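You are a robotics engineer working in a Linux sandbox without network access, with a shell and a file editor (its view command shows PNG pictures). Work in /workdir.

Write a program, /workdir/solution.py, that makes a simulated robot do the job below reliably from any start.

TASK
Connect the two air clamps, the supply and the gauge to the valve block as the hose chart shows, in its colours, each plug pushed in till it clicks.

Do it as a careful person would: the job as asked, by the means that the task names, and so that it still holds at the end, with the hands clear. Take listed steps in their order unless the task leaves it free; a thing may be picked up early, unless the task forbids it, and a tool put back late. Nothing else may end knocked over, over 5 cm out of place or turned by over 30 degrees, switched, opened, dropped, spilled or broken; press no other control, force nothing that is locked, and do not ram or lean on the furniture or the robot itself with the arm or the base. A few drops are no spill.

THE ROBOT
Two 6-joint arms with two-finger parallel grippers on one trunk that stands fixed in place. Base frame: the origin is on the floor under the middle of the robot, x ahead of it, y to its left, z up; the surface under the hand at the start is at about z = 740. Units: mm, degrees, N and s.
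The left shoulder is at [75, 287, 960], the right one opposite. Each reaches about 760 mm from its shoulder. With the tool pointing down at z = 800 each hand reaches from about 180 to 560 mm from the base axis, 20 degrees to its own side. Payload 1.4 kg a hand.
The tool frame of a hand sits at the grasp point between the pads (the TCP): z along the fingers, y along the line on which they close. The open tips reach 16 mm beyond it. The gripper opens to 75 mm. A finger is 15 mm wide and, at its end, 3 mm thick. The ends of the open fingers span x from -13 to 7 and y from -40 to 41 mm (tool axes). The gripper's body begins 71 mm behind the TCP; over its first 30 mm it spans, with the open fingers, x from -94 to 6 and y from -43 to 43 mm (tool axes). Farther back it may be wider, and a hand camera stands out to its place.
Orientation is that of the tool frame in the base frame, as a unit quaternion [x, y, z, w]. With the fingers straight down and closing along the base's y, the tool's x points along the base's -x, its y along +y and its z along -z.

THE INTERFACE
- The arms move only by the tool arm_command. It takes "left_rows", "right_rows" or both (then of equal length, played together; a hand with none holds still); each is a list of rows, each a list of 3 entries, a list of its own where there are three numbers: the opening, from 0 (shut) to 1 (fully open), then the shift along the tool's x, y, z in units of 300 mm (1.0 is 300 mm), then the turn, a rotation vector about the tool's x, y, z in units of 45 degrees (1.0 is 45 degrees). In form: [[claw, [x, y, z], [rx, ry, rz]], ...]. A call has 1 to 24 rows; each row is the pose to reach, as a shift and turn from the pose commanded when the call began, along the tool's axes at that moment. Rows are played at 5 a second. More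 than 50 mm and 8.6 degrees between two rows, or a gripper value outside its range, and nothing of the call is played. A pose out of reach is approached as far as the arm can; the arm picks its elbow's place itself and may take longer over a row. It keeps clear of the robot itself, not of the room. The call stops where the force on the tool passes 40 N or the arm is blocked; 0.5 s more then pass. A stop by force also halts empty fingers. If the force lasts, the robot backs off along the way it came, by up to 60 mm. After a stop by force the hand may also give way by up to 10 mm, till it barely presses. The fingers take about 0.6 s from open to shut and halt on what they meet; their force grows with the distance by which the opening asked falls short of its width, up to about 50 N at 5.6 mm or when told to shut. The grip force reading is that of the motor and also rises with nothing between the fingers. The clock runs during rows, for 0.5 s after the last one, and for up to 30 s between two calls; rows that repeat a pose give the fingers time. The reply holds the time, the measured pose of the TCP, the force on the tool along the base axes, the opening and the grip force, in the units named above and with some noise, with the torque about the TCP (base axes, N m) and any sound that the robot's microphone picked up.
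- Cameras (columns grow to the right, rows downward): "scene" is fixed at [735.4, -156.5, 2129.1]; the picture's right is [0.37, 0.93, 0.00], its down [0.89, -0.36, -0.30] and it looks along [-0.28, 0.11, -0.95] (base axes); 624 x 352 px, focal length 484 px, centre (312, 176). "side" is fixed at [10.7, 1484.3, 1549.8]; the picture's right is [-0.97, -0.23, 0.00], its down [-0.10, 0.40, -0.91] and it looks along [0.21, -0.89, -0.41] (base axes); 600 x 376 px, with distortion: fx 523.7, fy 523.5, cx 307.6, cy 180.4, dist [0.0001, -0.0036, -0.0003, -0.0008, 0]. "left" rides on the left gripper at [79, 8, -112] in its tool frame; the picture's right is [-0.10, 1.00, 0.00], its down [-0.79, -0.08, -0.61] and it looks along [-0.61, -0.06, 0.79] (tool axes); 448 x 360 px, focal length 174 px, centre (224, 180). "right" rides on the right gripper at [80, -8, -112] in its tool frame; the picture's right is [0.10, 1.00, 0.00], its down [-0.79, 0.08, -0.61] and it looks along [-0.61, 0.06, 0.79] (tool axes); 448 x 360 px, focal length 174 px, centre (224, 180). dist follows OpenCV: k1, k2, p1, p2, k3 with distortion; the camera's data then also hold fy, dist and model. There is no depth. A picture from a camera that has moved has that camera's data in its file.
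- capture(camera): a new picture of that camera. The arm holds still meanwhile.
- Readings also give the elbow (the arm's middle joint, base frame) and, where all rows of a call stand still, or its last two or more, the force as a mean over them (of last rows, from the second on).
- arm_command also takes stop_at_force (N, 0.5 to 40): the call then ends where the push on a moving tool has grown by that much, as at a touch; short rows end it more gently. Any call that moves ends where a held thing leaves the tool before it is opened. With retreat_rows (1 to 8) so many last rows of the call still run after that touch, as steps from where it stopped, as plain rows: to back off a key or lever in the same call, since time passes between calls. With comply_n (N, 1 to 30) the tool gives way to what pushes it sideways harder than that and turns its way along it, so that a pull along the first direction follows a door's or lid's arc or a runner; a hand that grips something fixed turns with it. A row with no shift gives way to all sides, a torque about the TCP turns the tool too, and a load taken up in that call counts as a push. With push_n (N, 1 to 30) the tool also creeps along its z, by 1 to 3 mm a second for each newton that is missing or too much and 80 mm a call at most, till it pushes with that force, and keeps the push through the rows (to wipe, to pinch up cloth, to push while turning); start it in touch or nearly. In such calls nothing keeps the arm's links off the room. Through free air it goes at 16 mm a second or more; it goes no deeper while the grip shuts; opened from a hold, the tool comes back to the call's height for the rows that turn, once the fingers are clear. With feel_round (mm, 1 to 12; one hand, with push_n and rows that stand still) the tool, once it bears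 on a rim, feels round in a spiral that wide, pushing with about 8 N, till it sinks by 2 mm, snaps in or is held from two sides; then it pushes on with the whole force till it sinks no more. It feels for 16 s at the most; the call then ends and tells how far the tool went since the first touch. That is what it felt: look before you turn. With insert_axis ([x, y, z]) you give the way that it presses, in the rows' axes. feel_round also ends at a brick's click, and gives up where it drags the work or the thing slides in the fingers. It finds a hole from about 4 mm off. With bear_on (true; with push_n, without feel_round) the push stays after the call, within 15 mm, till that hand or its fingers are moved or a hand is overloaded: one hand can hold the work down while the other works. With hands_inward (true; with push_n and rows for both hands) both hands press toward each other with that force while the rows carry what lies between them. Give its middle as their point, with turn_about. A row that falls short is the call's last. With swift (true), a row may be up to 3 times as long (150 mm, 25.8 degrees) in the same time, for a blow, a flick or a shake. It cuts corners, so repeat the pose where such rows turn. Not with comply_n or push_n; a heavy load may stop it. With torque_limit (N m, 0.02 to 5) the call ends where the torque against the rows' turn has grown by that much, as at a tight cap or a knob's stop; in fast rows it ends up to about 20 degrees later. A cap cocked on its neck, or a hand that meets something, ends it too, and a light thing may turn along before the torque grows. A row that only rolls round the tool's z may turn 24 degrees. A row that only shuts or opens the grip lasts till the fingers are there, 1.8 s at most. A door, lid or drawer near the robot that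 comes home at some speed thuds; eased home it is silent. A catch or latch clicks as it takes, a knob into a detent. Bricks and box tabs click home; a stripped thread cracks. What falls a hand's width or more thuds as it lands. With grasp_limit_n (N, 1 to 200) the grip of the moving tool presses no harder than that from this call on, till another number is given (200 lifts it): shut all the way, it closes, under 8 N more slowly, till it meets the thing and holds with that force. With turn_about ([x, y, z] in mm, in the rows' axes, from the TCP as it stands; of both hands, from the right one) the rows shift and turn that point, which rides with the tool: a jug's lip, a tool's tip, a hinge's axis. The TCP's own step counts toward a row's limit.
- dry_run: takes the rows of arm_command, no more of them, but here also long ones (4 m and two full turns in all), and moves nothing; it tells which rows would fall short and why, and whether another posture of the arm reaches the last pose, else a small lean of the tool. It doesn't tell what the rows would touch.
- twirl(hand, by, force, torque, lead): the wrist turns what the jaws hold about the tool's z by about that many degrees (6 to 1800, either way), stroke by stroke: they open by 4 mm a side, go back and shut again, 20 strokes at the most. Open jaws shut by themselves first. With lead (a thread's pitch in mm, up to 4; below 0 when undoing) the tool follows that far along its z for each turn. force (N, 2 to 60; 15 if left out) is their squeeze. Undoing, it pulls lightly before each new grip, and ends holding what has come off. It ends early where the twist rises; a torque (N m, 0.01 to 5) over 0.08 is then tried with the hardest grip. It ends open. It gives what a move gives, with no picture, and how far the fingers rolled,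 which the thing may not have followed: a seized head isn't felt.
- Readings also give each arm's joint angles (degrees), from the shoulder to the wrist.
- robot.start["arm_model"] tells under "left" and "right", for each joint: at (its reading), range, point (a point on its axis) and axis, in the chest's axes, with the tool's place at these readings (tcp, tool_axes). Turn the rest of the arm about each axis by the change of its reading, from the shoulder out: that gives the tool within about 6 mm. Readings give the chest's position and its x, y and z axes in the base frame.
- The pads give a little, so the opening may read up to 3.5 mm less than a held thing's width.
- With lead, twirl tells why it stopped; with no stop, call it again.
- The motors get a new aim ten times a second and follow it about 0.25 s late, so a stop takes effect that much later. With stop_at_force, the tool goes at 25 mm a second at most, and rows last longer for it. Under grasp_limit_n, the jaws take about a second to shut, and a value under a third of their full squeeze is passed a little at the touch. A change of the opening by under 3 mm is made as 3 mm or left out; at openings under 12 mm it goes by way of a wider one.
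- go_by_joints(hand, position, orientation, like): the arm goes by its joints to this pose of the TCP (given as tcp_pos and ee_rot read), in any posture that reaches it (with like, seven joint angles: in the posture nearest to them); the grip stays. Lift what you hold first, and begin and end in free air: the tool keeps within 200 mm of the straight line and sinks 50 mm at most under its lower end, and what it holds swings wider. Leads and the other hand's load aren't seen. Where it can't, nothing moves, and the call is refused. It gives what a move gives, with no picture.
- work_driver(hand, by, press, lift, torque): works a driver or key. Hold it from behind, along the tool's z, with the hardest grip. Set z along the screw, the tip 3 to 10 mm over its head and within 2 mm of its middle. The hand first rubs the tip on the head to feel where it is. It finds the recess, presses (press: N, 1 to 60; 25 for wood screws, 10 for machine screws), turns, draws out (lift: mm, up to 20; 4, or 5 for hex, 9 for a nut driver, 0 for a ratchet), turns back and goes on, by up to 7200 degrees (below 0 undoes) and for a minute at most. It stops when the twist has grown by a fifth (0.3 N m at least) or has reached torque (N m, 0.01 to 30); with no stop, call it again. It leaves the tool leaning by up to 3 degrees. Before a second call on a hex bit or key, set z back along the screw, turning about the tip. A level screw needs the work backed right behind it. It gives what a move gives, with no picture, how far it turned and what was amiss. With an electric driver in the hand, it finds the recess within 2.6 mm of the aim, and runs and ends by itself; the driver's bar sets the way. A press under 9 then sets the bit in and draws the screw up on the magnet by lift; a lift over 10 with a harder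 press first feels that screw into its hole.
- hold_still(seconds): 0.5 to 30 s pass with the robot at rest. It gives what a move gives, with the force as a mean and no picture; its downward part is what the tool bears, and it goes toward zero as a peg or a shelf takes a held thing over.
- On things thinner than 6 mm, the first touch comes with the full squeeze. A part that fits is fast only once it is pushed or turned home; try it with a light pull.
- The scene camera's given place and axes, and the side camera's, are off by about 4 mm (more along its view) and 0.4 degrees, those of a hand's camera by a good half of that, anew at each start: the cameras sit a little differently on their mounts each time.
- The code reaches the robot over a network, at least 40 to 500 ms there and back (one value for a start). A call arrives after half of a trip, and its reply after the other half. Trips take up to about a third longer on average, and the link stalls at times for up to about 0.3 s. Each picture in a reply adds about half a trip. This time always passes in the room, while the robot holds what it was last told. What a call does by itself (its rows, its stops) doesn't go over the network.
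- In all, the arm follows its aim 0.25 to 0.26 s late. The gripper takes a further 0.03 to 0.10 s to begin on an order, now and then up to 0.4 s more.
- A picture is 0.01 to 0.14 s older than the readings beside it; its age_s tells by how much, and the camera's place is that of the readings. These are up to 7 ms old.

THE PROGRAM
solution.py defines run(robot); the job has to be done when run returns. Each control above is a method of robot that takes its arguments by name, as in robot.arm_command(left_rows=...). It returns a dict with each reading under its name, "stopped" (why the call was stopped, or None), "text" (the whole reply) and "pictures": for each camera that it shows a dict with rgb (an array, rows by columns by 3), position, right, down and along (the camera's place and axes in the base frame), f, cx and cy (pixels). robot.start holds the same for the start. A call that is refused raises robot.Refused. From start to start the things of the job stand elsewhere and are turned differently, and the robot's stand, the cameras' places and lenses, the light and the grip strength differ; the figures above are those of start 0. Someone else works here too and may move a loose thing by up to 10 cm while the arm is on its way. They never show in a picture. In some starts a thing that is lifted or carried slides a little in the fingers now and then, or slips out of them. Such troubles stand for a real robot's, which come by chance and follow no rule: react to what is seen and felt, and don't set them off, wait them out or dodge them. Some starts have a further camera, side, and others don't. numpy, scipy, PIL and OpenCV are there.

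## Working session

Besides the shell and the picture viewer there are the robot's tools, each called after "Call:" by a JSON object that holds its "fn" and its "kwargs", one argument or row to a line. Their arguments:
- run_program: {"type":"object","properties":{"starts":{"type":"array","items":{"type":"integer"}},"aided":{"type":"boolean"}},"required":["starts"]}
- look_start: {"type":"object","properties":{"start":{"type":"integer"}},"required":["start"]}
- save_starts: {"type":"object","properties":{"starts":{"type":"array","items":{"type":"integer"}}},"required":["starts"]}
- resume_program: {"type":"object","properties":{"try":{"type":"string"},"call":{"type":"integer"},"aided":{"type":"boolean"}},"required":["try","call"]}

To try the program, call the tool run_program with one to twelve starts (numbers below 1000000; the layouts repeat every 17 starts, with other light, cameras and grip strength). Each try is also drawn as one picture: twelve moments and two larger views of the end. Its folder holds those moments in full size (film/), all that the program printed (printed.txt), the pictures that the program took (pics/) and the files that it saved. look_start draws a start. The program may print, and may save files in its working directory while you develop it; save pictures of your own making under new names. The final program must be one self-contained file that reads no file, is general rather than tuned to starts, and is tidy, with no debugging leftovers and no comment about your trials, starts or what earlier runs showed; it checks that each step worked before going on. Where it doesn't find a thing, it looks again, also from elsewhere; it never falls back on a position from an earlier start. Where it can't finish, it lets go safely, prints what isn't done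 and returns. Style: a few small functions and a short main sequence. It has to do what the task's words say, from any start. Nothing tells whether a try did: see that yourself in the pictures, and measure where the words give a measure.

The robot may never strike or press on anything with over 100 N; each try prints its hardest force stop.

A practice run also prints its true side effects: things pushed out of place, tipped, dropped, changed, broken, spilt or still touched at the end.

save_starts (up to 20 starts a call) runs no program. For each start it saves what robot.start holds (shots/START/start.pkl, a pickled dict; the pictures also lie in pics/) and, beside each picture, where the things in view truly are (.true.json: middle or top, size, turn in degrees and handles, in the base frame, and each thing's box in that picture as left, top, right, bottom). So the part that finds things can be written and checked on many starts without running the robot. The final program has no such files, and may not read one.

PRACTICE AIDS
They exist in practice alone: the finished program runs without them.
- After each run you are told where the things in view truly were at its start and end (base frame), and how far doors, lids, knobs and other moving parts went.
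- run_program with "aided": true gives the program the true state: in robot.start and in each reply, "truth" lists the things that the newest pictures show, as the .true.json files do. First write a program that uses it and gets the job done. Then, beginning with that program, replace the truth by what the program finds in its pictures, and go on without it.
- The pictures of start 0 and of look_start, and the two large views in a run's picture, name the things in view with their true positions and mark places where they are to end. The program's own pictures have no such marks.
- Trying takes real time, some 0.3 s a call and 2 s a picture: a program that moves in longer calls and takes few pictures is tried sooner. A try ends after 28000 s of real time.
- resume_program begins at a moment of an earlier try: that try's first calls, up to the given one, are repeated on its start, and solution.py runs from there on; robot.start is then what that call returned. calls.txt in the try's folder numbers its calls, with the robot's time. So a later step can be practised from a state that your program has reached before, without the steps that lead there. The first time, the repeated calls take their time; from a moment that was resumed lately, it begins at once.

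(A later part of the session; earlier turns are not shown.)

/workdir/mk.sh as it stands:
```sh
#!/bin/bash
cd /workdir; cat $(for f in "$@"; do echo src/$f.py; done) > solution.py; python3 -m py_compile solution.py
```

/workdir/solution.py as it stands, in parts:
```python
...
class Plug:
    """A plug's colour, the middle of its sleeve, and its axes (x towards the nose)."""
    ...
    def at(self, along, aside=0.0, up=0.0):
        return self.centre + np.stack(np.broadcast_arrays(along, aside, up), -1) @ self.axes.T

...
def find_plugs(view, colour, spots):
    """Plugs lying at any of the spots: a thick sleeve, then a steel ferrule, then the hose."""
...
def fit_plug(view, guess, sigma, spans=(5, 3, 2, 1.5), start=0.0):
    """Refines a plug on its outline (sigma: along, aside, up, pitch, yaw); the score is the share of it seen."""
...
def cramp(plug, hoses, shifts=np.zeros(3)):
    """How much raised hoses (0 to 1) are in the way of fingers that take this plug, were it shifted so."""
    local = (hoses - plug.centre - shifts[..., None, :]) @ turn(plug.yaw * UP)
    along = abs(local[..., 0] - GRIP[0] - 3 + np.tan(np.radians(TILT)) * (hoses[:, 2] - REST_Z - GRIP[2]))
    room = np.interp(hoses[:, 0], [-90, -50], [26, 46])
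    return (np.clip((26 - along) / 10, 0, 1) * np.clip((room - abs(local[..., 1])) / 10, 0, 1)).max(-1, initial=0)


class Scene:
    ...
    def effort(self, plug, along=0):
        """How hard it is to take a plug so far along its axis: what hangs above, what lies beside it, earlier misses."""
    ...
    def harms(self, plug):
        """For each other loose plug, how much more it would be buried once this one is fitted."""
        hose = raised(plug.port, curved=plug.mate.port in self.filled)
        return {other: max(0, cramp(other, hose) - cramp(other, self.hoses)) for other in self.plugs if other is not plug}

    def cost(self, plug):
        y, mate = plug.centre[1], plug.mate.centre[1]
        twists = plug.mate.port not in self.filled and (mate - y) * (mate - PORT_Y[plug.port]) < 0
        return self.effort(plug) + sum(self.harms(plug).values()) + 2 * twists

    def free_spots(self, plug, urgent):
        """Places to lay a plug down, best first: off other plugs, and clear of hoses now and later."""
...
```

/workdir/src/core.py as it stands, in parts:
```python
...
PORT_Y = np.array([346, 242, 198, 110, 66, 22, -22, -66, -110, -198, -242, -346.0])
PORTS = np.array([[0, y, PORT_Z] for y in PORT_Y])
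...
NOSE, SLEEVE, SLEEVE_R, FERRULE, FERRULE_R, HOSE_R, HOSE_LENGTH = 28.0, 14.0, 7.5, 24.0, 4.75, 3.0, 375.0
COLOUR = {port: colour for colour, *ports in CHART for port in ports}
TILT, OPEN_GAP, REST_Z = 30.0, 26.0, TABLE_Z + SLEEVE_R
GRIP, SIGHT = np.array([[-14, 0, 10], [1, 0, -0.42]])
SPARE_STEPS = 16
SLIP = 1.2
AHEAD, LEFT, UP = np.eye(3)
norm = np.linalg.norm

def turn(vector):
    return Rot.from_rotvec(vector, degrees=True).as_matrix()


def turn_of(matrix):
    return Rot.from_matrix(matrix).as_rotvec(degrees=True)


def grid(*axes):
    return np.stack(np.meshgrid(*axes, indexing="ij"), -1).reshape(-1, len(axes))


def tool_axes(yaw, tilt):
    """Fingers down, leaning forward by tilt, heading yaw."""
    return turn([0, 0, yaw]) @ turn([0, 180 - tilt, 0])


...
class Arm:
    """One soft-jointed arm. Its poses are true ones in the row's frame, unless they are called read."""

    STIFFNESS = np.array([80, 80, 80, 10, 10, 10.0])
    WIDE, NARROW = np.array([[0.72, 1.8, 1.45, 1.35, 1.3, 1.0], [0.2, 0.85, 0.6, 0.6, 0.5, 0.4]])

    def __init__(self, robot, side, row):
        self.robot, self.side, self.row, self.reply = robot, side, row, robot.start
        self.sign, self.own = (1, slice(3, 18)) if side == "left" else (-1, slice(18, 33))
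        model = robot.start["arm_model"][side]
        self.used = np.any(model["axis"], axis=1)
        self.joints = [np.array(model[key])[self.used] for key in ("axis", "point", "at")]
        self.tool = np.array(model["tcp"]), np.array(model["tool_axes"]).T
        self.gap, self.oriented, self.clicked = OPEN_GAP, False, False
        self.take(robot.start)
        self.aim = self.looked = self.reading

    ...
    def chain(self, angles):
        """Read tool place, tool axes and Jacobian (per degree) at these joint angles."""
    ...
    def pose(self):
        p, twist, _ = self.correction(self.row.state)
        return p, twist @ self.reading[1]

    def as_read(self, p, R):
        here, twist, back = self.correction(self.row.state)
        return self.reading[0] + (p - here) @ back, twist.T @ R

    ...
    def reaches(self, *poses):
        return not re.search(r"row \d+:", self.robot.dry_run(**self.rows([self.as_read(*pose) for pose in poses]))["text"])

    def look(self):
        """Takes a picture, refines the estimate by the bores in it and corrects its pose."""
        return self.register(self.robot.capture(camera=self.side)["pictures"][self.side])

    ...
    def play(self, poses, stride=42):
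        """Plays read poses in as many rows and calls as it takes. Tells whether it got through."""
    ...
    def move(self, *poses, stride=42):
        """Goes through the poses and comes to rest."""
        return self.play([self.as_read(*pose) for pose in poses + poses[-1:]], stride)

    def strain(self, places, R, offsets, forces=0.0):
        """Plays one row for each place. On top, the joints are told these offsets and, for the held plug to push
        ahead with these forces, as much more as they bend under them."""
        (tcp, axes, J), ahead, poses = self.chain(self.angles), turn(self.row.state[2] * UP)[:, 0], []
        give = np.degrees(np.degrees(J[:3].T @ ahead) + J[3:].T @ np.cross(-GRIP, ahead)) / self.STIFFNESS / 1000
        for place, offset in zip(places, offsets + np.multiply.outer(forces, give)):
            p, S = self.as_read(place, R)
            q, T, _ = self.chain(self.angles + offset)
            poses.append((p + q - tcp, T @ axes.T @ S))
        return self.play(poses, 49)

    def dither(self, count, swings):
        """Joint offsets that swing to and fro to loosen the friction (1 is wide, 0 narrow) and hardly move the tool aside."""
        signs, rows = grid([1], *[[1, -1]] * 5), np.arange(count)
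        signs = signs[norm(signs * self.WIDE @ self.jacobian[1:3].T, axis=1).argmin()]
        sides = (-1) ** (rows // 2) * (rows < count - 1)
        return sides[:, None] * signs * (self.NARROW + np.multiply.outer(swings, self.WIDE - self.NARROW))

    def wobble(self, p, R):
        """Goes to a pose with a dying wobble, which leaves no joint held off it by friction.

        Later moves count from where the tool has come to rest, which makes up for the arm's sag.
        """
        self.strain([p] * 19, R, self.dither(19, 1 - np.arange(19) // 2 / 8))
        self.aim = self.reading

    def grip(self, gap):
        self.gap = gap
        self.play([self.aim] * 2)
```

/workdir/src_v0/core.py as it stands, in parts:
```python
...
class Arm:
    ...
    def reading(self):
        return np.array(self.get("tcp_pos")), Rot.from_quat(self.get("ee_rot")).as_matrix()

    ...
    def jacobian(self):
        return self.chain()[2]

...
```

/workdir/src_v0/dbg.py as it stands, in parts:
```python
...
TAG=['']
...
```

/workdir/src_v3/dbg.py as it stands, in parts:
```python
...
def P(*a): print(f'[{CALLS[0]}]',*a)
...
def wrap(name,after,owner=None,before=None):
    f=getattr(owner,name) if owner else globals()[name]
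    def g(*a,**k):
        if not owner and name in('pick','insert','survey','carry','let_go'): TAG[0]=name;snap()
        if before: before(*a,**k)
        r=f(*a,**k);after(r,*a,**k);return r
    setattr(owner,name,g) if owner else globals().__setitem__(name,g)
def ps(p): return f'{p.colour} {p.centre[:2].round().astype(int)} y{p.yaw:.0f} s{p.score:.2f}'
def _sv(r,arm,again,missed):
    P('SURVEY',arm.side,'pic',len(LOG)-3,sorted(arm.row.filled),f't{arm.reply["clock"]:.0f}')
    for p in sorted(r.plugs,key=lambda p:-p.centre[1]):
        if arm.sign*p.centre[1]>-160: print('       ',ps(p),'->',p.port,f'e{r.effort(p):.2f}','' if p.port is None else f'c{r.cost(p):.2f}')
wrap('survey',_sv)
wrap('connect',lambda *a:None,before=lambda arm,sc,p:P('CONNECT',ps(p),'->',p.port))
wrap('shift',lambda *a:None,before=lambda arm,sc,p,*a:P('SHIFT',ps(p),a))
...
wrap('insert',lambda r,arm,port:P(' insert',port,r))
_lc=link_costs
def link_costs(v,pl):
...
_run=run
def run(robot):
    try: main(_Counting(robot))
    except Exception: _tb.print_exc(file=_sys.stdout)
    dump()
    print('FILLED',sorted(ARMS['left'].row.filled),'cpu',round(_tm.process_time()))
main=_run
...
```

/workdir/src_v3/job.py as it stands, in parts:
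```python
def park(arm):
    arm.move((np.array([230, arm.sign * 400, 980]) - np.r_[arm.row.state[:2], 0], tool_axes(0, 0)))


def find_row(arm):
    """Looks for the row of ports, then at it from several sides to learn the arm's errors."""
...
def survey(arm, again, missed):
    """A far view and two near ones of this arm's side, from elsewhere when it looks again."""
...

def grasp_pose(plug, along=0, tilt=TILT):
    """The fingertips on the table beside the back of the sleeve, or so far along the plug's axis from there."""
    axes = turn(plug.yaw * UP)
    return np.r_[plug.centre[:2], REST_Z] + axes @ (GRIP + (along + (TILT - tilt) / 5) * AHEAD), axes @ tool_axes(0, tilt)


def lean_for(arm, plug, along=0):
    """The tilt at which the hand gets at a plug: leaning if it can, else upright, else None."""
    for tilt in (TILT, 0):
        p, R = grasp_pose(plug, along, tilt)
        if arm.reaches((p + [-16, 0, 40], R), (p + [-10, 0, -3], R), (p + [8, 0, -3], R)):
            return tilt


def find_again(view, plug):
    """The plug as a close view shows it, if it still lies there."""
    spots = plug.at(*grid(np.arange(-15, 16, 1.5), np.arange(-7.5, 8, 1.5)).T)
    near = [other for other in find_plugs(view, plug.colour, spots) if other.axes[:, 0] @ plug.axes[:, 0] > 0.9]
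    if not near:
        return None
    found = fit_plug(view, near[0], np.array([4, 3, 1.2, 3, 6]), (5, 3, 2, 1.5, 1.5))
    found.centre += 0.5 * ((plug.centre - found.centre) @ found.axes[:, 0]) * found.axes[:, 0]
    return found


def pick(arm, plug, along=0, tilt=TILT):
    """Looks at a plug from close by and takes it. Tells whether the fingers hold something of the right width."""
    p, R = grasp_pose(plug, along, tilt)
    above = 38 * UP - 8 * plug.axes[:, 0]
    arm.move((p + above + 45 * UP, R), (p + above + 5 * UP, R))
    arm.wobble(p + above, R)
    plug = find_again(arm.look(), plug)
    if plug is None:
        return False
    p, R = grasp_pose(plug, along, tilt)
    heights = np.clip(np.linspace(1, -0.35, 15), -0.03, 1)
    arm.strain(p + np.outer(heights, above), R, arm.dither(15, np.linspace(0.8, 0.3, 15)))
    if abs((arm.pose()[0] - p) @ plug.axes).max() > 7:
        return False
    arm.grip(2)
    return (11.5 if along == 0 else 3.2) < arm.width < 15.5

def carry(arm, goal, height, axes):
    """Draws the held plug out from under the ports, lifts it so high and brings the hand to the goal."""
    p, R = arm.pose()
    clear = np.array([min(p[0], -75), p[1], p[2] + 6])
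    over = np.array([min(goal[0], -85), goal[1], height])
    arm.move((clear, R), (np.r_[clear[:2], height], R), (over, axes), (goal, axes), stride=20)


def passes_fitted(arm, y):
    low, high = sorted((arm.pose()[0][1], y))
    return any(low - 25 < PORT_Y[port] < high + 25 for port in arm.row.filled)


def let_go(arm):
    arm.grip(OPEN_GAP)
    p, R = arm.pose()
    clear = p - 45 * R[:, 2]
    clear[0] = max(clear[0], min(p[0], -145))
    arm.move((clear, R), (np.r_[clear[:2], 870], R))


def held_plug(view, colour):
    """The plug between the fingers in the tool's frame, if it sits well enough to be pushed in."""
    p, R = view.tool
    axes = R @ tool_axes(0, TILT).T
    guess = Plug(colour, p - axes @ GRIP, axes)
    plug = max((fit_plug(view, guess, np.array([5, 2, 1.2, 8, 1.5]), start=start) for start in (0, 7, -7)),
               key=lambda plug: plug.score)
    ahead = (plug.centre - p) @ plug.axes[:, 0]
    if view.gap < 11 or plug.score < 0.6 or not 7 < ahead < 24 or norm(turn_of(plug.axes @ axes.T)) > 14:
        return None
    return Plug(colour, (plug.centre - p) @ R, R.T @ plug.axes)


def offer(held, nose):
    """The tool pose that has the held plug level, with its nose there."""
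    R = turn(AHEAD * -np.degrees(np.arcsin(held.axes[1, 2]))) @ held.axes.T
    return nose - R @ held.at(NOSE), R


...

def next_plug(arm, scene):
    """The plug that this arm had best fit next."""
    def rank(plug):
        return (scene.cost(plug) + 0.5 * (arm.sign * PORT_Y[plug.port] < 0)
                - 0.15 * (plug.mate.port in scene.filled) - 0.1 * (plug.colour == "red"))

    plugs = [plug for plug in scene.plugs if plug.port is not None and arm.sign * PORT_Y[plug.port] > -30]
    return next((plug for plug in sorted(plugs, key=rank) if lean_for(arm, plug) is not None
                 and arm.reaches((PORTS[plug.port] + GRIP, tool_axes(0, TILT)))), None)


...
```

```bash
cd /workdir; python3 - <<'E'
s=open('src/core.py').read()
s=s.replace('''    WIDE, NARROW =''','''    FRICTION, BACKLASH = np.array([0.4, 1.3, 1.0]), 0.35
    WIDE, NARROW =''')
s=s.replace('''        self.gap, self.oriented, self.clicked = OPEN_GAP, False, False
''','''        self.gap, self.oriented, self.clicked, self.sides = OPEN_GAP, False, False, np.zeros(3)
''')
a=s.index('    def strain(');b=s.index('    def dither(')
s=s[:a]+'''    def bent(self, pose, offset):
        """A read pose near the present one, with the joints turned on by these offsets."""
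        (p, R), (tcp, axes, _), (q, S, _) = pose, self.chain(self.angles), self.chain(self.angles + offset)
        return p + q - tcp, S @ axes.T @ R

    def strain(self, places, R, offsets, forces=0.0):
        """Plays one row for each place. On top, the joints are told these offsets and, for the held plug to push
        ahead with these forces, as much more as they bend under them."""
        J, ahead = self.jacobian, turn(self.row.state[2] * UP)[:, 0]
        give = np.degrees(np.degrees(J[:3].T @ ahead) + J[3:].T @ np.cross(-GRIP, ahead)) / self.STIFFNESS / 1000
        offsets = offsets + np.multiply.outer(forces, give)
        return self.play([self.bent(self.as_read(place, R), offset) for place, offset in zip(places, offsets)], 49)

    def creep(self, tip, goal):
        """Brings a point of the tool to a near goal by the three big joints, allowing for their friction and backlash."""
        (p, R), J = self.pose(), self.jacobian[:, :3]
        levers = J[:3] + np.radians(np.cross(J[3:].T, self.reading[1] @ tip)).T
        steps = np.linalg.solve(levers, turn(self.row.state[2] * UP) @ (goal - p - R @ tip))
        sides = np.where(abs(steps) > [0.12, 0.3, 0.3], np.sign(steps), self.sides)
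        idle = self.BACKLASH * (sides - self.sides) * [0.5, 0, 0]
        offsets = self.FRICTION * (sides - self.sides) + idle + np.outer([0.25, 0.5, 0.75, 1, 1], steps * (steps * sides > 0))
        self.row.state[self.own][9:12] -= J[:3] @ idle
        self.sides = sides
        self.play([self.bent(self.aim, np.r_[offset, 0, 0, 0]) for offset in offsets], 49)

'''+s[b:]
s=s.replace('''        self.strain([p] * 19, R, self.dither(19, 1 - np.arange(19) // 2 / 8))
        self.aim = self.reading
''','''        self.strain([p] * 19, R, self.dither(19, 1 - np.arange(19) // 2 / 8))
        self.sides = np.zeros(3)
        if norm(self.aim[0] - self.reading[0]) < 14:
            self.aim = self.reading
''').replace('SPARE_STEPS = 16\n','')
open('src/core.py','w').write(s)

s=open('src/job.py').read()
a=s.index('def grasp_pose');b=s.index('def carry')
s=s[:a]+'''def grasp_pose(plug, along=0, tilt=TILT):
    """The fingertips beside the back of the sleeve, or so far along the plug's axis from there."""
    R = tool_axes(plug.yaw, tilt)
    pinch = plug.at(along - 8) + along / 8 * UP
    return np.r_[pinch[:2], max(pinch[2] - 2, REST_Z)] - 11.5 * R[:, 2], R


def clears_units(p, R):
    """Whether the gripper's body stays before the units or over them."""
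    x, y, z = (p + grid([-94], [-43, 0, 43], [-71]) @ R.T).T
    return all((x < 12) | (z > np.where(abs(y) > 300, 885, 856)))


def lean_for(arm, plug, along=0):
    """The tilt at which the hand gets at a plug: the one that suits its dip if it can, else another, else None."""
    best = min(TILT - plug.dip * (abs(plug.dip) > 4), TILT + 6)
    for tilt in (best, best + 9, best - 9, TILT, TILT + 10, 0):
        p, R = grasp_pose(plug, along, tilt)
        if clears_units(p, R) and arm.reaches(*((p + shift, R) for shift in ([-24, 0, 40], [-14, 0, -3], [8, 0, -3]))):
            return tilt


def find_again(view, plug):
    """The plug as a close view shows it, if it still lies there."""
    spots = plug.at(*grid(np.arange(-15, 16, 1.5), np.arange(-7.5, 8, 1.5)).T)
    near = [other for other in find_plugs(view, plug.colour, spots, plug.dip) if other.axes[:, 0] @ plug.axes[:, 0] > 0.9]
    fits = [fit_plug([view], guess, np.array([3, 3, 1.2, 4, 5]), (5, 3, 2, 1.5, 1.5)) for guess in near[:1] + [plug]]
    found = max(fits, key=lambda fit: fit.score)
    if found.score < 0.5 and not near:
        return None
    found.centre += 0.5 * ((plug.centre - found.centre) @ found.axes[:, 0]) * found.axes[:, 0]
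    return found


def pick(arm, plug, along, tilt):
    """Looks at a plug from close by and takes it. Tells whether the fingers hold something of the right width."""
    p, R = grasp_pose(plug, along, tilt)
    above = turn(plug.yaw * UP) @ [-8, 0, 38]
    arm.move((np.r_[(p + above)[:2], 845], R), (p + above + 5 * UP, R))
    arm.wobble(p + above, R)
    plug = find_again(arm.look(), plug)
    if plug is None:
        return False
    p, R = grasp_pose(plug, along, tilt)
    heights = np.clip(np.linspace(1, -0.35, 15), -0.03, 1)
    arm.strain(p + np.outer(heights, above), R, arm.dither(15, np.linspace(0.8, 0.3, 15)))
    if abs((arm.pose()[0] - p) @ plug.axes).max() > 7:
        return False
    arm.grip(2)
    return (11.5 if along == 0 else 3.2) < arm.width < 15.5


'''+s[b:]
s=s.replace('fit_plug(view, guess, np.array([5, 2, 1.2, 8, 1.5]), start=start)','fit_plug([view], guess, np.array([5, 2, 1.2, 8, 1.5]), start=start)')
a=s.index('def offer');b=s.index('def next_plug')
s=s[:a]+'''def levelled(held):
    """The tool axes that have the held plug level and pointing ahead."""
    return turn(AHEAD * -np.degrees(np.arcsin(held.axes[1, 2]))) @ held.axes.T


def before(arm, port):
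    """The place of the plug's nose from which the hand's camera sees the bore over it, between the fingers."""
    return PORTS[port] + [-24, 3 * arm.sign, -7]


def line_up(arm, port):
    """Brings the held plug level before the port. Returns how it sits in the fingers, or None if badly."""
    R = tool_axes(0, TILT)
    nose = (NOSE * AHEAD - GRIP) @ R
    for aside in (0, 0, 4, -4):
        goal = before(arm, port) + aside * LEFT
        arm.wobble(goal - 11 * SIGHT - R @ nose, R)
        arm.creep(nose, goal)
        view = arm.look()
        held = held_plug(view, COLOUR[port])
        if held is None or norm(turn_of(levelled(held) @ R.T)) < 5 and (port in view.ports or len(view.ports) > 2):
            break
        R, nose = levelled(held), held.at(NOSE)
    return held


def press(arm, place, R, force):
    """Pushes the plug ahead with this force, or pulls, and eases off. Returns how far the hand has gone from the place."""
    ramp = np.linspace(0, force, 2 + abs(force) // 4)[1:]
    forces = np.r_[np.sign(force) * np.array([1, 2]), ramp, [force] * 3, ramp[-2::-1], 0]
    offsets = arm.dither(len(forces), 0.45)
    offsets[:2] = 0
    arm.strain([place + 4 * np.sign(force) * AHEAD] * len(forces), R, offsets, forces)
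    return arm.pose()[0] - place


def push_home(arm, R):
    """Pushes a plug that has entered its bore until it clicks, easing the grip between the pushes."""
    for force in (33, 35, 37):
        place = arm.pose()[0]
        press(arm, place, R, force)
        if arm.clicked:
            break
        arm.grip(19)
        R = tool_axes(0, TILT)
        arm.wobble(arm.pose()[0], R)
        arm.grip(2)
    return arm.clicked


def insert(arm, port):
    """Feels for the bore with the held plug and pushes it home. Tells whether it clicked."""
    for aside, up in ((0, 0), (0, 1.5), (-2, 0), (2, 0), (0, -2)):
        held = line_up(arm, port)
        if held is None:
            return False
        nose, R, arm.clicked = held.at(NOSE), levelled(held), False
        for ahead, rise in ((-11, -2), (-2, -0.5), (8, -2.7)):
            arm.creep(nose, PORTS[port] + [ahead, aside, up + rise])
        p, axes = arm.pose()
        place = p + (axes - R) @ nose
        went = press(arm, place, R, 13)
        entered = went[0] > 3 and norm(went[1:]) < 6
        if arm.clicked or entered and push_home(arm, R):
            return True
        place = arm.pose()[0]
        forces = np.interp(np.arange(11), [0, 3, 5, 8], [0, 1, 1, 0]) * (-10 if entered else -1)
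        arm.strain(place - np.outer(np.interp(np.arange(11), [5, 10], [0, 30]), AHEAD), R, arm.dither(11, 0.6), forces)
    return False


def lay_down(arm, place, along, tilt, height):
    goal, R = grasp_pose(place, along, tilt)
    carry(arm, goal - 4 * UP, height, R)


def connect(arm, scene, plug, tilt):
    goal = before(arm, plug.port) + GRIP - (NOSE + 11) * AHEAD + 4 * UP
    if pick(arm, plug, 0, tilt):
        carry(arm, goal, goal[2] + 42 * passes_fitted(arm, goal[1]), tool_axes(0, TILT))
        if insert(arm, plug.port):
            arm.row.filled.add(plug.port)
        elif arm.width > 11:
            lay_down(arm, Plug(plug.colour, np.array([-95, goal[1], REST_Z]), np.eye(3)), 0, TILT, goal[2])
    else:
        scene.missed.append(plug.at(0))
    let_go(arm)


def shift(arm, scene, plug, urgent):
    """Lays a plug down at a free spot, taking it wherever it is easiest to get at."""
    ways = sorted((0, -20, -42), key=lambda along: scene.effort(plug, along) - along / 150)
    along, tilt = next(((along, tilt) for along in ways if (tilt := lean_for(arm, plug, along)) is not None), (0, None))
    places = (Plug(plug.colour, spot, np.eye(3)) for spot in scene.free_spots(plug, urgent)[:40])
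    place = next((place for place in places if lean_for(arm, place) == TILT), None)
    if place and tilt is not None and pick(arm, plug, along, tilt):
        over = passes_fitted(arm, place.centre[1]) and cramp(plug, scene.hoses) < 0.5
        lay_down(arm, place, along, min(tilt + max(plug.dip, 0), TILT + 6), 832 if over else arm.pose()[0][2] + 10)
    else:
        scene.missed.append(plug.at(along))
    let_go(arm)


'''+s[b:]
a=s.index('def next_plug');b=s.index('def run(')
s=s[:a]+'''def within_reach(arm, plug):
    return any(lean_for(arm, plug, along) is not None for along in (0, -42))


def next_plug(arm, scene):
    """The plug that this arm had best fit next."""
    def rank(plug):
        return scene.cost(plug) - 0.3 * (plug.mate.port in scene.filled) - 0.1 * (plug.colour == "red")

    plugs = [plug for plug in scene.plugs if plug.port is not None and arm.serves(plug.port)]
    return next((plug for plug in sorted(plugs, key=rank) if within_reach(arm, plug)), None)


def step(arm, scene, shifts):
    """Fits the easiest plug or, if none is easy, moves what is in the way. Tells whether there was anything to do."""
    plug = next_plug(arm, scene)
    if plug is None:
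        return False
    tilt = lean_for(arm, plug)
    askew = tilt is None or abs(tilt + plug.dip - TILT) > 10
    troubles = {**scene.harms(plug), plug: scene.effort(plug) + 10 * askew}
    worst = next((other for other in sorted(troubles, key=troubles.get, reverse=True)
                  if troubles[other] > 0.6 + 0.5 * shifts[plug.port] and within_reach(arm, other)), None)
    if worst:
        shift(arm, scene, worst, plug.port)
        shifts[plug.port] += 1
    else:
        connect(arm, scene, plug, tilt)
    return True


def untangle(arm, scene):
    """Moves a plug whose hose cannot be followed, so that it shows better."""
    plugs = [plug for plug in scene.plugs if plug.port is None and arm.sign * plug.centre[1] > -60]
    if plugs:
        shift(arm, scene, min(plugs, key=scene.effort), None)


def work(arms):
    """Each arm in turn fills the ports on its side; a last look at each side shows whether they stayed filled."""
    filled, missed, shifts = arms[0].row.filled, [], np.zeros(len(PORTS))
    for arm in arms * ROUNDS:
        if not (arm.oriented or find_row(arm)):
            park(arm)
            continue
        ports, again = set(filter(arm.serves, range(len(PORTS)))), 0
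        if ports <= filled:
            continue
        for _ in range(STEPS):
            scene = survey(arm, again, missed)
            if ports <= filled:
                break
            again = 0 if step(arm, scene, shifts) else again + 1
            if again == 3:
                untangle(arm, scene)
                break
        park(arm)


'''+s[b:]
open('src/job.py','w').write(s)
s=open('src/core.py').read()
s=s.replace('SLIP = 1.2\n','SLIP = 1.2\nROUNDS, STEPS = 3, 12\n').replace('''    def look(self):''','''    def serves(self, port):
        """Whether a port is this arm's: on its half of the row, which is divided a little towards the robot's middle."""
        return self.sign * (PORT_Y[port] + 0.4 * self.row.state[1]) > 0

    def look(self):''')
open('src/core.py','w').write(s)

s=open('src/dbg.py').read()
a=s.index('MOUTH=[');b=s.index('_lc=link_costs')
s=s[:a]+'''NOSE_T=[np.zeros(3)]
def _n(arm):
    p,R=arm.pose();n=p+R@NOSE_T[0];k=abs(PORT_Y-n[1]).argmin();return f'{n-PORTS[k]} {turn_of(R@tool_axes(0,TILT).T)}'
def _cr(r,arm,tip,goal):
    NOSE_T[0]=tip;p,R=arm.pose()
    if goal[0]>0: P('   touch',_n(arm),'prev',*EV[-2:])
    EV.append(p+R@tip-goal)
wrap('creep',_cr,Arm)
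def _st(r,arm,p,R,s,f=0):
    if TAG[0]!='insert' or np.ndim(f)==0: P('   wob',len(p),arm.pose()[0]-p[-1])
    else: P(f'   push {f[abs(f).argmax()]:.0f}',_n(arm))
wrap('strain',_st,Arm)
wrap('insert',lambda r,arm,port:P(' insert',port,r))
'''+s[b:]
s=s.replace("y{p.yaw:.0f} s","y{p.yaw:.0f} d{p.dip:.0f} s").replace("def _sv(r,arm,again,missed):\n","LIMIT=[1100]\ndef _sv(r,arm,again,missed):\n    if arm.reply['clock']>LIMIT[0]: raise TimeoutError\n").replace("lambda arm,sc,p:P('CONNECT',ps(p),'->',p.port)","lambda arm,sc,p,t:P('CONNECT',ps(p),'->',p.port,'tilt',round(t))")
open('src/dbg.py','w').write(s)
E
./mk.sh core plug plan job dbg; python3 -c "import solution"; python3 -m pyflakes solution.py 2>&1 | head; grep -n "def _Counting\|class _Counting" solution.py
```

```text
python3.13: No module named pyflakes
929:class _Counting:
```

```bash
cd /workdir; sed -i "s/^def run(robot):\n    try: main/XX/; s/    try: main(_Counting(robot))/    print('wall',_tm.strftime('%H:%M:%S'))\n    try: main(_Counting(robot))/; s/'cpu',round(_tm.process_time()))/'cpu',round(_tm.process_time()),'wall',_tm.strftime('%H:%M:%S'))/" src/dbg.py; ./mk.sh core plug plan job dbg; python3 -c "import solution"
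```

```text
(no output)
```

Call:
{"fn": "run_program", "kwargs": {
  "starts": [0],
  "aided": true
}}

```text
start 0: the program ran to its end; ended at 1105 s after 694 calls; force stops 2, the hardest at 56 N; side effects: none; picture: runs/044_start0/film.png
truly, at the start (base frame, mm): yellow clamp hose middle [273.0, 256.0, 746.0]; yellow hose plug middle [349.0, 355.0, 747.0], turned -57.0 degrees; yellow hose plug middle [382.0, 288.0, 748.0], turned -49.0 degrees; blue clamp hose middle [298.0, 161.0, 746.0]; blue hose plug middle [411.0, 202.0, 747.0], turned -94.0 degrees; blue hose plug middle [410.0, 111.0, 747.0], turned -92.0 degrees; red clamp hose middle [260.0, 15.0, 744.0]; red hose plug middle [369.0, 70.0, 747.0], turned -86.0 degrees; red hose plug middle [376.0, -23.0, 747.0], turned -86.0 degrees; red clamp hose middle [337.0, -84.0, 744.0]; red hose plug middle [452.0, -49.0, 747.0], turned -97.0 degrees; red hose plug middle [447.0, -144.0, 747.0], turned -97.0 degrees; blue clamp hose middle [269.0, -164.0, 746.0]; blue hose plug middle [339.0, -40.0, 755.0], turned -50.0 degrees; blue hose plug middle [399.0, -206.0, 747.0], turned -83.0 degrees; white clamp hose middle [314.0, -301.0, 744.0]
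truly, at the end (base frame, mm): yellow clamp hose middle [358.0, 191.0, 762.0]; yellow hose plug middle [474.0, 294.0, 785.0], turned -89.0 degrees; yellow hose plug middle [431.0, 98.0, 754.0], turned -130.0 degrees; blue clamp hose middle [363.0, 56.0, 761.0]; blue hose plug middle [461.0, 81.0, 751.0], turned -106.0 degrees; blue hose plug middle [474.0, -27.0, 785.0], turned -92.0 degrees; red clamp hose middle [366.0, 74.0, 762.0]; red hose plug middle [474.0, 147.0, 785.0], turned -89.0 degrees; red hose plug middle [474.0, 16.0, 784.0], turned -89.0 degrees; red clamp hose middle [362.0, -159.0, 761.0]; red hose plug middle [473.0, -73.0, 784.0], turned -89.0 degrees; red hose plug middle [452.0, -272.0, 752.0], turned -108.0 degrees; blue clamp hose middle [364.0, -180.0, 763.0]; blue hose plug middle [474.0, -116.0, 785.0], turned -90.0 degrees; blue hose plug middle [472.0, -248.0, 784.0], turned -89.0 degrees; white clamp hose middle [349.0, -353.0, 756.0]
8] [ 40.0  40.0  40.0]
[626] SURVEY left pic 137 [0, 1, 2, 4, 5, 6, 7, 9, 11] t1007
[632] SURVEY left pic 140 [0, 1, 2, 4, 5, 6, 7, 9, 11] t1014
        yellow [-17 257] y7 d31 s0.45 -> 3 e2.90 c2.90
[635] SHIFT yellow [-17 257] y7 d31 s0.45 (3,)
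[639]    wob 19 [ 5.1  0.0 -0.9]
[640]    again yellow [-18 258] y8 d31 s0.93 [-1.2  0.5 -0.2] pic 143
[641]    wob 15 [-5.8 -1.0 12.3]
[641]   pick (-20, 30.0) False [-53.4 252.5 788.7] [ 0.1  0.8  7.3] w26.3 t1027
      links white ['P11', -202, -410] [ 40.0  40.0  40.0]
[649] SURVEY left pic 144 [0, 1, 2, 4, 5, 6, 7, 9, 11] t1036
[655] SURVEY left pic 147 [0, 1, 2, 4, 5, 6, 7, 9, 11] t1044
        yellow [-16 255] y5 d31 s0.41 -> 3 e3.76 c3.76
[658] SHIFT yellow [-16 255] y5 d31 s0.41 (3,)
[662]    wob 19 [-2.0 -0.7 -0.3]
[663]    again yellow [-16 256] y5 d30 s0.94 [ 0.0  0.5  0.1] pic 150
[664]    wob 15 [-3.1  0.5  4.0]
[665]   pick (-42, 30.0) True [-67.0 247.4 787.5] [-1.0  0.6  4.7] w4.4 t1058
[666]   carry [-156.8  255.2  752.8] 797 err [13.9 -1.8  8.9] w 4.4
      links white ['P11', -201, -408] [ 40.0  40.0  40.0]
[674] SURVEY left pic 151 [0, 1, 2, 4, 5, 6, 7, 9, 11] t1070
        yellow [-47 231] y-21 d23 s0.62 -> 3 e1.50 c1.50
[676] CONNECT yellow [-47 231] y-21 d23 s0.62 -> 3 tilt 16
[678]    wob 19 [ 0.3  0.8 -0.0]
[679]    again yellow [-47 230] y-21 d25 s0.69 [-0.4 -0.8  0.5] pic 154
[680]    wob 15 [-2.8  5.1  4.1]
[681]   pick (0, np.float64(15.990209560539668)) True [-58.6 240.9 769.9] [  3.5  14.5 -19.9] w13.3 t1083
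[682]    ! ['heard: pop, thud']
[682]   carry [-77.0 113.0 792.3] 834 err [ 5.7  5.9  4.3] w 13.3
[683]    wob 19 [ 1.1  5.7 -0.1]
[685]   held None w 13.3 ports [1, 8] pic 155
[685]  insert 3 False
[686]   carry [-108.8  113.0  753.5] 792 err [ 8.2 -5.9 10.7] w 13.3
      links blue ['P5', 131, -248] [ 13.1  40.0  40.0]
      links white ['P11', -202, -410] [ 40.0  40.0  40.0]
Traceback (most recent call last):
  File "solution.py", line 1000, in run
    try: main(_Counting(robot))
         ~~~~^^^^^^^^^^^^^^^^^^
  File "solution.py", line 918, in run
    work(arms)
    ~~~~^^^^^^
  File "solution.py", line 903, in work
    scene = survey(arm, again, missed)
  File "solution.py", line 962, in g
    r=f(*a,**k);after(r,*a,**k);return r
                ~~~~~^^^^^^^^^^
  File "solution.py", line 967, in _sv
    if arm.reply['clock']>LIMIT[0]: raise TimeoutError
                                    ^^^^^^^^^^^^^^^^^^
TimeoutError
FILLED [0, 2, 4, 5, 6, 7, 9, 11] cpu 90 wall 14:16:34
```

Call:
{"fn": "run_program", "kwargs": {
  "starts": [2],
  "aided": true
}}

```text
start 2: the program ran to its end; ended at 1116 s after 521 calls; force stops 2, the hardest at 40 N; side effects: none; picture: runs/045_start2/film.png
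truly, at the start (base frame, mm): yellow clamp hose middle [321.0, 307.0, 746.0]; yellow hose plug middle [386.0, 410.0, 747.0], turned -55.0 degrees; yellow hose plug middle [439.0, 336.0, 747.0], turned -52.0 degrees; blue clamp hose middle [260.0, 247.0, 744.0]; blue hose plug middle [381.0, 251.0, 748.0], turned -112.0 degrees; blue hose plug middle [349.0, 160.0, 747.0], turned -112.0 degrees; red clamp hose middle [257.0, -43.0, 746.0]; red hose plug middle [360.0, 15.0, 747.0], turned -83.0 degrees; red hose plug middle [376.0, -66.0, 748.0], turned -80.0 degrees; red clamp hose middle [337.0, -81.0, 744.0]; red hose plug middle [449.0, -30.0, 747.0], turned -89.0 degrees; red hose plug middle [451.0, -126.0, 747.0], turned -89.0 degrees; blue clamp hose middle [275.0, -258.0, 744.0]; blue hose plug middle [348.0, -159.0, 747.0], turned -60.0 degrees; blue hose plug middle [397.0, -242.0, 747.0], turned -60.0 degrees; white clamp hose middle [317.0, -392.0, 744.0]
truly, at the end (base frame, mm): yellow clamp hose middle [348.0, 266.0, 762.0]; yellow hose plug middle [474.0, 345.0, 785.0], turned -90.0 degrees; yellow hose plug middle [416.0, 125.0, 748.0], turned -133.0 degrees; blue clamp hose middle [375.0, 133.0, 763.0]; blue hose plug middle [474.0, 242.0, 785.0], turned -89.0 degrees; blue hose plug middle [474.0, 22.0, 785.0], turned -91.0 degrees; red clamp hose middle [342.0, 94.0, 757.0]; red hose plug middle [421.0, 181.0, 749.0], turned -70.0 degrees; red hose plug middle [474.0, 66.0, 785.0], turned -90.0 degrees; red clamp hose middle [374.0, -131.0, 764.0]; red hose plug middle [474.0, -22.0, 784.0], turned -89.0 degrees; red hose plug middle [474.0, -242.0, 785.0], turned -91.0 degrees; blue clamp hose middle [342.0, -162.0, 755.0]; blue hose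 plug middle [409.0, -45.0, 748.0], turned -53.0 degrees; blue hose plug middle [474.0, -198.0, 785.0], turned -90.0 degrees; white clamp hose middle [374.0, -227.0, 770.0]
0  792.3] 834 err [ -0.5 -11.6   2.6] w 13.4
[471]    wob 19 [-3.4 -2.6 -3.6]
[473]   held [ 17.0   2.8 -10.0] [-0.0  1.7  1.4] w 13.4 ports [3, 8] pic 105
[476]    touch [ 2.0  0.0 -1.6] [ 0.6 -1.0 -2.1] prev [ 0.6 -0.2  0.1] [-1.4  1.9  0.2]
[477]    push 13 [ 7.9  1.4  0.7] [ 0.4 -2.3 -1.8]
[478]    ! ['heard: snap', 'row 14 (right hand): the arm was blocked']
[478]    push 33 [16.8 -0.4  5.2] [ 0.6 -3.4 -2.4]
[478]  insert 8 True
[486] SURVEY right pic 106 [0, 1, 4, 5, 6, 8, 9, 10] t1033
        yellow [-70 130] y-36 d10 s0.82 -> 3 e0.67 c0.67
        blue [-78 -45] y38 d6 s0.86 -> 7 e1.83 c1.83
        white [ -95 -300] y-40 d1 s0.86 -> 11 e0.00 c0.00
[488] CONNECT white [ -95 -300] y-40 d1 s0.86 -> 11 tilt 30
[490]    wob 19 [-1.0 -2.5  2.2]
[491]    again white [ -94 -299] y-40 d3 s0.93 [-0.2  0.5  0.4] pic 109
[492]    wob 15 [-2.1  0.2  1.6]
[493]   pick (0, np.float64(30.0)) True [-105.4 -290.3  759.4] [ -0.4  -0.2 -40.3] w13.4 t1050
[494]   carry [ -77.0 -349.0  792.3] 792 err [ 0.3  6.0  1.4] w 13.4
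[495]    wob 19 [ 0.3  2.2 -0.7]
[497]   held [ 19.5   2.9 -10.4] [-0.0  5.0  0.5] w 13.4 ports [11] pic 110
[498]    wob 19 [-2.1  0.3 -1.1]
[500]   held [ 18.7   3.2 -10.0] [ 0.0  4.6  0.2] w 13.4 ports [11] pic 111
[503]    touch [ 4.0  0.9 -2.2] [-0.3 -6.2  1.2] prev [-1.0 -0.8 -1.0] [-0.8  0.7 -0.0]
[504]    push 13 [ 7.1 -1.2 -0.9] [-0.3 -4.9 -0.1]
[505]    ! ['row 12 (right hand): the arm was blocked']
[505]    push 33 [ 13.5   1.3  10.4] [-0.1 -7.1  0.4]
[507]    wob 19 [ 2.9  1.6 -4.4]
[509]    ! ['row 11 (right hand): the arm was blocked']
[509]    push 35 [ 17.5   1.5   1.5] [-0.2 -1.7 -0.2]
[511]    wob 19 [ 3.7  1.4 -0.5]
[513]    ! ['heard: snap', 'row 11 (right hand): the force on the tool passed its limit at 40 N (the readings are from after the stop)']
[513]    push 37 [ 26.8   1.0   1.1] [ 0.1 -0.8 -0.4]
[513]  insert 11 True
Traceback (most recent call last):
  File "solution.py", line 1000, in run
    try: main(_Counting(robot))
         ~~~~^^^^^^^^^^^^^^^^^^
  File "solution.py", line 918, in run
    work(arms)
    ~~~~^^^^^^
  File "solution.py", line 903, in work
    scene = survey(arm, again, missed)
  File "solution.py", line 962, in g
    r=f(*a,**k);after(r,*a,**k);return r
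                ~~~~~^^^^^^^^^^
  File "solution.py", line 967, in _sv
    if arm.reply['clock']>LIMIT[0]: raise TimeoutError
                                    ^^^^^^^^^^^^^^^^^^
TimeoutError
FILLED [0, 1, 4, 5, 6, 8, 9, 10, 11] cpu 62 wall 14:51:07
```

```bash
cd /workdir; cat > sm.py <<'E'
import sys,re,glob
f=glob.glob(f'runs/{sys.argv[1]}*/printed.txt')[0];out=''
for l in open(f):
    l=l.rstrip();m=re.match(r'\[(\d+)\]\s*(.*)',l)
    if not m:
        if l.startswith(('FILLED','Not done','Traceback','Stopped')) or 'Error' in l: out+='\n'+l
        continue
    n,t=m.groups();t=re.sub(r'\[\s+','[',re.sub(r'\s+',' ',t)).replace('np.float64','')
    if t.startswith('SURVEY'): w=t.split();out+=f'\n[{n}] {w[1][0].upper()} p{w[3]} {w[-1]} '
    elif t.startswith(('CONNECT','SHIFT')): out+=t.replace('CONNECT','C').replace('SHIFT','S')+' '
    elif t.startswith('again None'): out+='LOST '
    elif t.startswith('pick'):
        a=re.match(r'pick \((-?\d+), \(?(-?\d+)',t);out+=f"pick{a.group(1) if a.group(1)!='0' else ''}{'+' if 'True' in t else 'FAIL'} "
    elif t.startswith('held'): out+='h0 ' if 'None' in t else 'h%.0f '%float(re.findall(r'-?\d+\.\d',t)[4]) if 0 else ('hNone ' if 'None' in t else 'h ')
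    elif t.startswith('touch'): out+='t(%s,%s,%s) '%tuple(re.findall(r'-?\d+\.\d',t)[:3])
    elif t.startswith('push'): out+='%sN:%s '%(t.split()[1],re.findall(r'-?\d+\.\d',t)[0])
    elif t.startswith('insert'): out+='OK' if 'True' in t else 'NO'
    elif t.startswith('!'):
        for k,v in (('snap','*'),('pop','POP '),('thud','THUD '),('passed its limit','F40 '),('out of reach','OOR '),('left the','SLIP '),('leave','SLIP ')):
            if k in t: out+=v
print(out)
E
python3 sm.py 044; python3 sm.py 045
```

```text
[15] L p4 t18 C red [-118 120] y4 d1 s0.93 -> 2 tilt 30 F40 pick+ h t(5.6,0.2,-2.4) 13N:12.1 *33N:21.9 OK
[39] L p9 t62 C red [-109 28] y-36 d1 s0.69 -> 4 tilt 30 pick+ h t(6.8,-0.7,-2.1) 13N:13.1 *33N:21.3 OK
[63] L p14 t105 C blue [-76 251] y-4 d1 s0.85 -> 1 tilt 30 pick+ h t(5.5,-0.4,-2.1) 13N:8.4 -1N:-20.7 h t(5.9,-0.0,-1.2) 13N:11.0 *33N:19.6 OK
[95] L p20 t164 C yellow [-139 399] y51 d2 s0.89 -> 0 tilt 30 pick+ h t(6.7,0.1,-2.5) 13N:9.8 33N:17.2 *35N:23.1 OK
[123] L p25 t217 S red [-35 -5] y-9 d1 s0.83 (5,) pick+ 
[142] L p29 t243 C blue [-41 141] y-17 d0 s0.84 -> 5 tilt 30 pick+ h t(4.1,-0.1,-1.6) 13N:10.9 *33N:20.7 OK
[166] L p34 t289 S yellow [-26 294] y41 d27 s0.55 (3,) pick+ THUD 
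[185] L p38 t315 S yellow [-21 281] y23 d29 s0.62 (3,) pick+ 
[204] L p42 t340 S yellow [-24 270] y15 d29 s0.45 (3,) pick-20+ 
[223] L p46 t366 
[229] L p49 t375 S yellow [-26 259] y3 d30 s0.43 (3,) pickFAIL 
[246] L p53 t396 S yellow [-24 259] y6 d29 s0.34 (3,) pick-20FAIL 
[272] R p61 t430 C white [-78 -320] y-12 d2 s0.90 -> 11 tilt 30 pick+ h t(1.7,0.4,-1.2) 13N:9.1 *33N:17.2 OK
[296] R p66 t473 C blue [-89 -155] y11 d1 s0.92 -> 9 tilt 30 pick+ h t(3.1,0.6,-2.7) 13N:10.5 33N:19.2 *35N:17.7 OK
[324] R p71 t527 C red [-58 -85] y1 d2 s0.91 -> 10 tilt 30 pick+ h t(3.9,0.8,-2.2) 13N:11.0 *33N:19.3 OK
[348] R p76 t572 C red [-67 -21] y42 d3 s0.81 -> 6 tilt 30 pick+ h t(3.2,1.6,-2.0) 13N:10.2 *33N:19.1 OK
[372] R p81 t616 S blue [-52 -43] y31 d5 s0.79 (7,) pick-20+ 
[391] R p85 t641 S blue [-52 -43] y28 d6 s0.80 (7,) pick-20+ 
[410] R p89 t667 C blue [-74 -54] y29 d7 s0.82 -> 7 tilt 23 pick+ h t(5.0,0.3,-1.9) 13N:7.8 -1N:-22.4 h t(5.5,0.9,-0.4) 13N:7.5 -1N:-22.4 h t(5.9,-0.0,-1.0) 13N:7.9 -1N:-22.0 h t(2.9,2.7,-5.2) 13N:3.3 -1N:-26.8 h t(2.6,0.0,-7.4) 13N:2.9 -1N:-29.1 NO
[467] R p98 t781 C blue [-86 -58] y30 d7 s0.87 -> 7 tilt 23 pick+ h t(4.7,0.8,-1.9) 13N:10.6 *33N:19.1 OK
[491] R p103 t824 S white [-48 -226] y4 d15 s0.75 (8,) pickFAIL 
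[508] R p107 t845 S white [-49 -222] y1 d23 s0.54 (8,) pick-42+ 
[527] R p111 t871 S white [-49 -222] y-1 d25 s0.65 (8,) pick-42+ POP 
[546] R p115 t896 S red [-32 -220] y-15 d18 s0.75 (10,) pickFAIL 
[564] L p119 t920 C yellow [-16 248] y6 d24 s0.37 -> 3 tilt 15 pickFAIL 
[578] L p123 t941 
[584] L p126 t948 S yellow [-18 252] y4 d34 s0.38 (3,) pick-42+ F40 
[603] L p130 t978 
[609] L p133 t986 S yellow [-19 259] y9 d32 s0.40 (3,) pickFAIL 
[626] L p137 t1007 
[632] L p140 t1014 S yellow [-17 257] y7 d31 s0.45 (3,) pick-20FAIL 
[649] L p144 t1036 
[655] L p147 t1044 S yellow [-16 255] y5 d31 s0.41 (3,) pick-42+ 
[674] L p151 t1070 C yellow [-47 231] y-21 d23 s0.62 -> 3 tilt 16 pick+ POP THUD h0 NO
Traceback (most recent call last):
TimeoutError
FILLED [0, 2, 4, 5, 6, 7, 9, 11] cpu 90 wall 14:16:34

[15] L p4 t24 C blue [-106 251] y-22 d3 s0.93 -> 1 tilt 30 pick+ h0 NO
[35] L p9 t65 C red [-127 13] y6 d1 s0.95 -> 2 tilt 30 pick+ h t(4.3,-0.7,-1.7) 13N:9.6 33N:14.3 *35N:53.3 OK
[63] L p14 t129 C red [-131 -56] y-67 d3 s0.80 -> 4 tilt 30 pick+ h t(8.2,-2.1,-2.5) 13N:14.3 *33N:24.0 OK
[87] L p19 t183 C blue [-122 129] y-20 d2 s0.95 -> 5 tilt 30 pick+ h0 NO
[107] L p24 t225 C blue [-81 17] y-38 d9 s0.65 -> 5 tilt 21 pick+ h0 NO
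[127] L p29 t266 C blue [-88 2] y-47 d9 s0.83 -> 5 tilt 21 pick+ h t(6.5,2.1,-4.5) 13N:12.1 -1N:-18.6 h t(5.9,-0.3,-2.1) 13N:11.1 -1N:-18.5 h t(6.4,-1.7,-3.0) 13N:10.6 -1N:-19.4 h t(5.6,5.3,-4.5) 13N:10.3 -1N:-22.0 h t(5.7,2.1,-6.1) 13N:18.2 *33N:27.6 OK
[183] L p38 t401 C yellow [-146 356] y71 d5 s0.84 -> 0 tilt 25 pick+ h h t(6.8,0.3,-3.8) 13N:14.9 33N:20.4 *35N:30.5 OK
[214] L p44 t474 S yellow [-9 307] y48 d3 s0.72 (3,) pick+ 
[233] L p48 t508 C blue [-66 277] y43 d2 s0.85 -> 1 tilt 30 pick+ h0 NO
[253] L p53 t550 C blue [-63 269] y40 d2 s0.86 -> 1 tilt 30 pick+ h t(6.7,1.3,-3.4) 13N:14.1 *33N:23.7 OK
[277] L p58 t602 S yellow [-10 209] y-8 d19 s0.54 (3,) pickFAIL 
[294] L p62 t630 S yellow [-10 208] y-7 d18 s0.53 (3,) pick-20+ POP 
[322] R p70 t678 C red [-39 -28] y0 d2 s0.83 -> 6 tilt 30 pick+ h0 NO
[342] R p75 t718 C red [-83 -17] y9 d2 s0.88 -> 6 tilt 30 pick+ h t(2.8,-0.5,-1.9) 13N:8.4 *33N:18.6 OK
[366] R p80 t770 C blue [-140 -159] y30 d1 s0.93 -> 7 tilt 30 pick+ h0 NO
[386] R p85 t812 C blue [-83 -224] y-17 d1 s0.90 -> 9 tilt 30 pick+ h t(3.3,-1.1,-5.1) 13N:3.4 -1N:-28.3 h t(5.0,0.8,-1.1) 13N:11.6 *33N:20.8 OK
[418] R p91 t884 C red [-44 -128] y-11 d1 s0.89 -> 10 tilt 30 pick+ h t(2.5,0.2,-2.1) 13N:8.4 *33N:17.3 OK
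[442] R p96 t937 C blue [-66 -54] y36 d5 s0.81 -> 7 tilt 25 pick+ h0 NO
[462] R p101 t979 C white [-72 -318] y14 d1 s0.83 -> 8 tilt 30 F40 pick+ h t(2.0,0.0,-1.6) 13N:7.9 *33N:16.8 OK
[486] R p106 t1033 C white [-95 -300] y-40 d1 s0.86 -> 11 tilt 30 pick+ h h t(4.0,0.9,-2.2) 13N:7.1 33N:13.5 35N:17.5 *F40 37N:26.8 OK
Traceback (most recent call last):
TimeoutError
FILLED [0, 1, 4, 5, 6, 8, 9, 10, 11] cpu 62 wall 14:51:07
```

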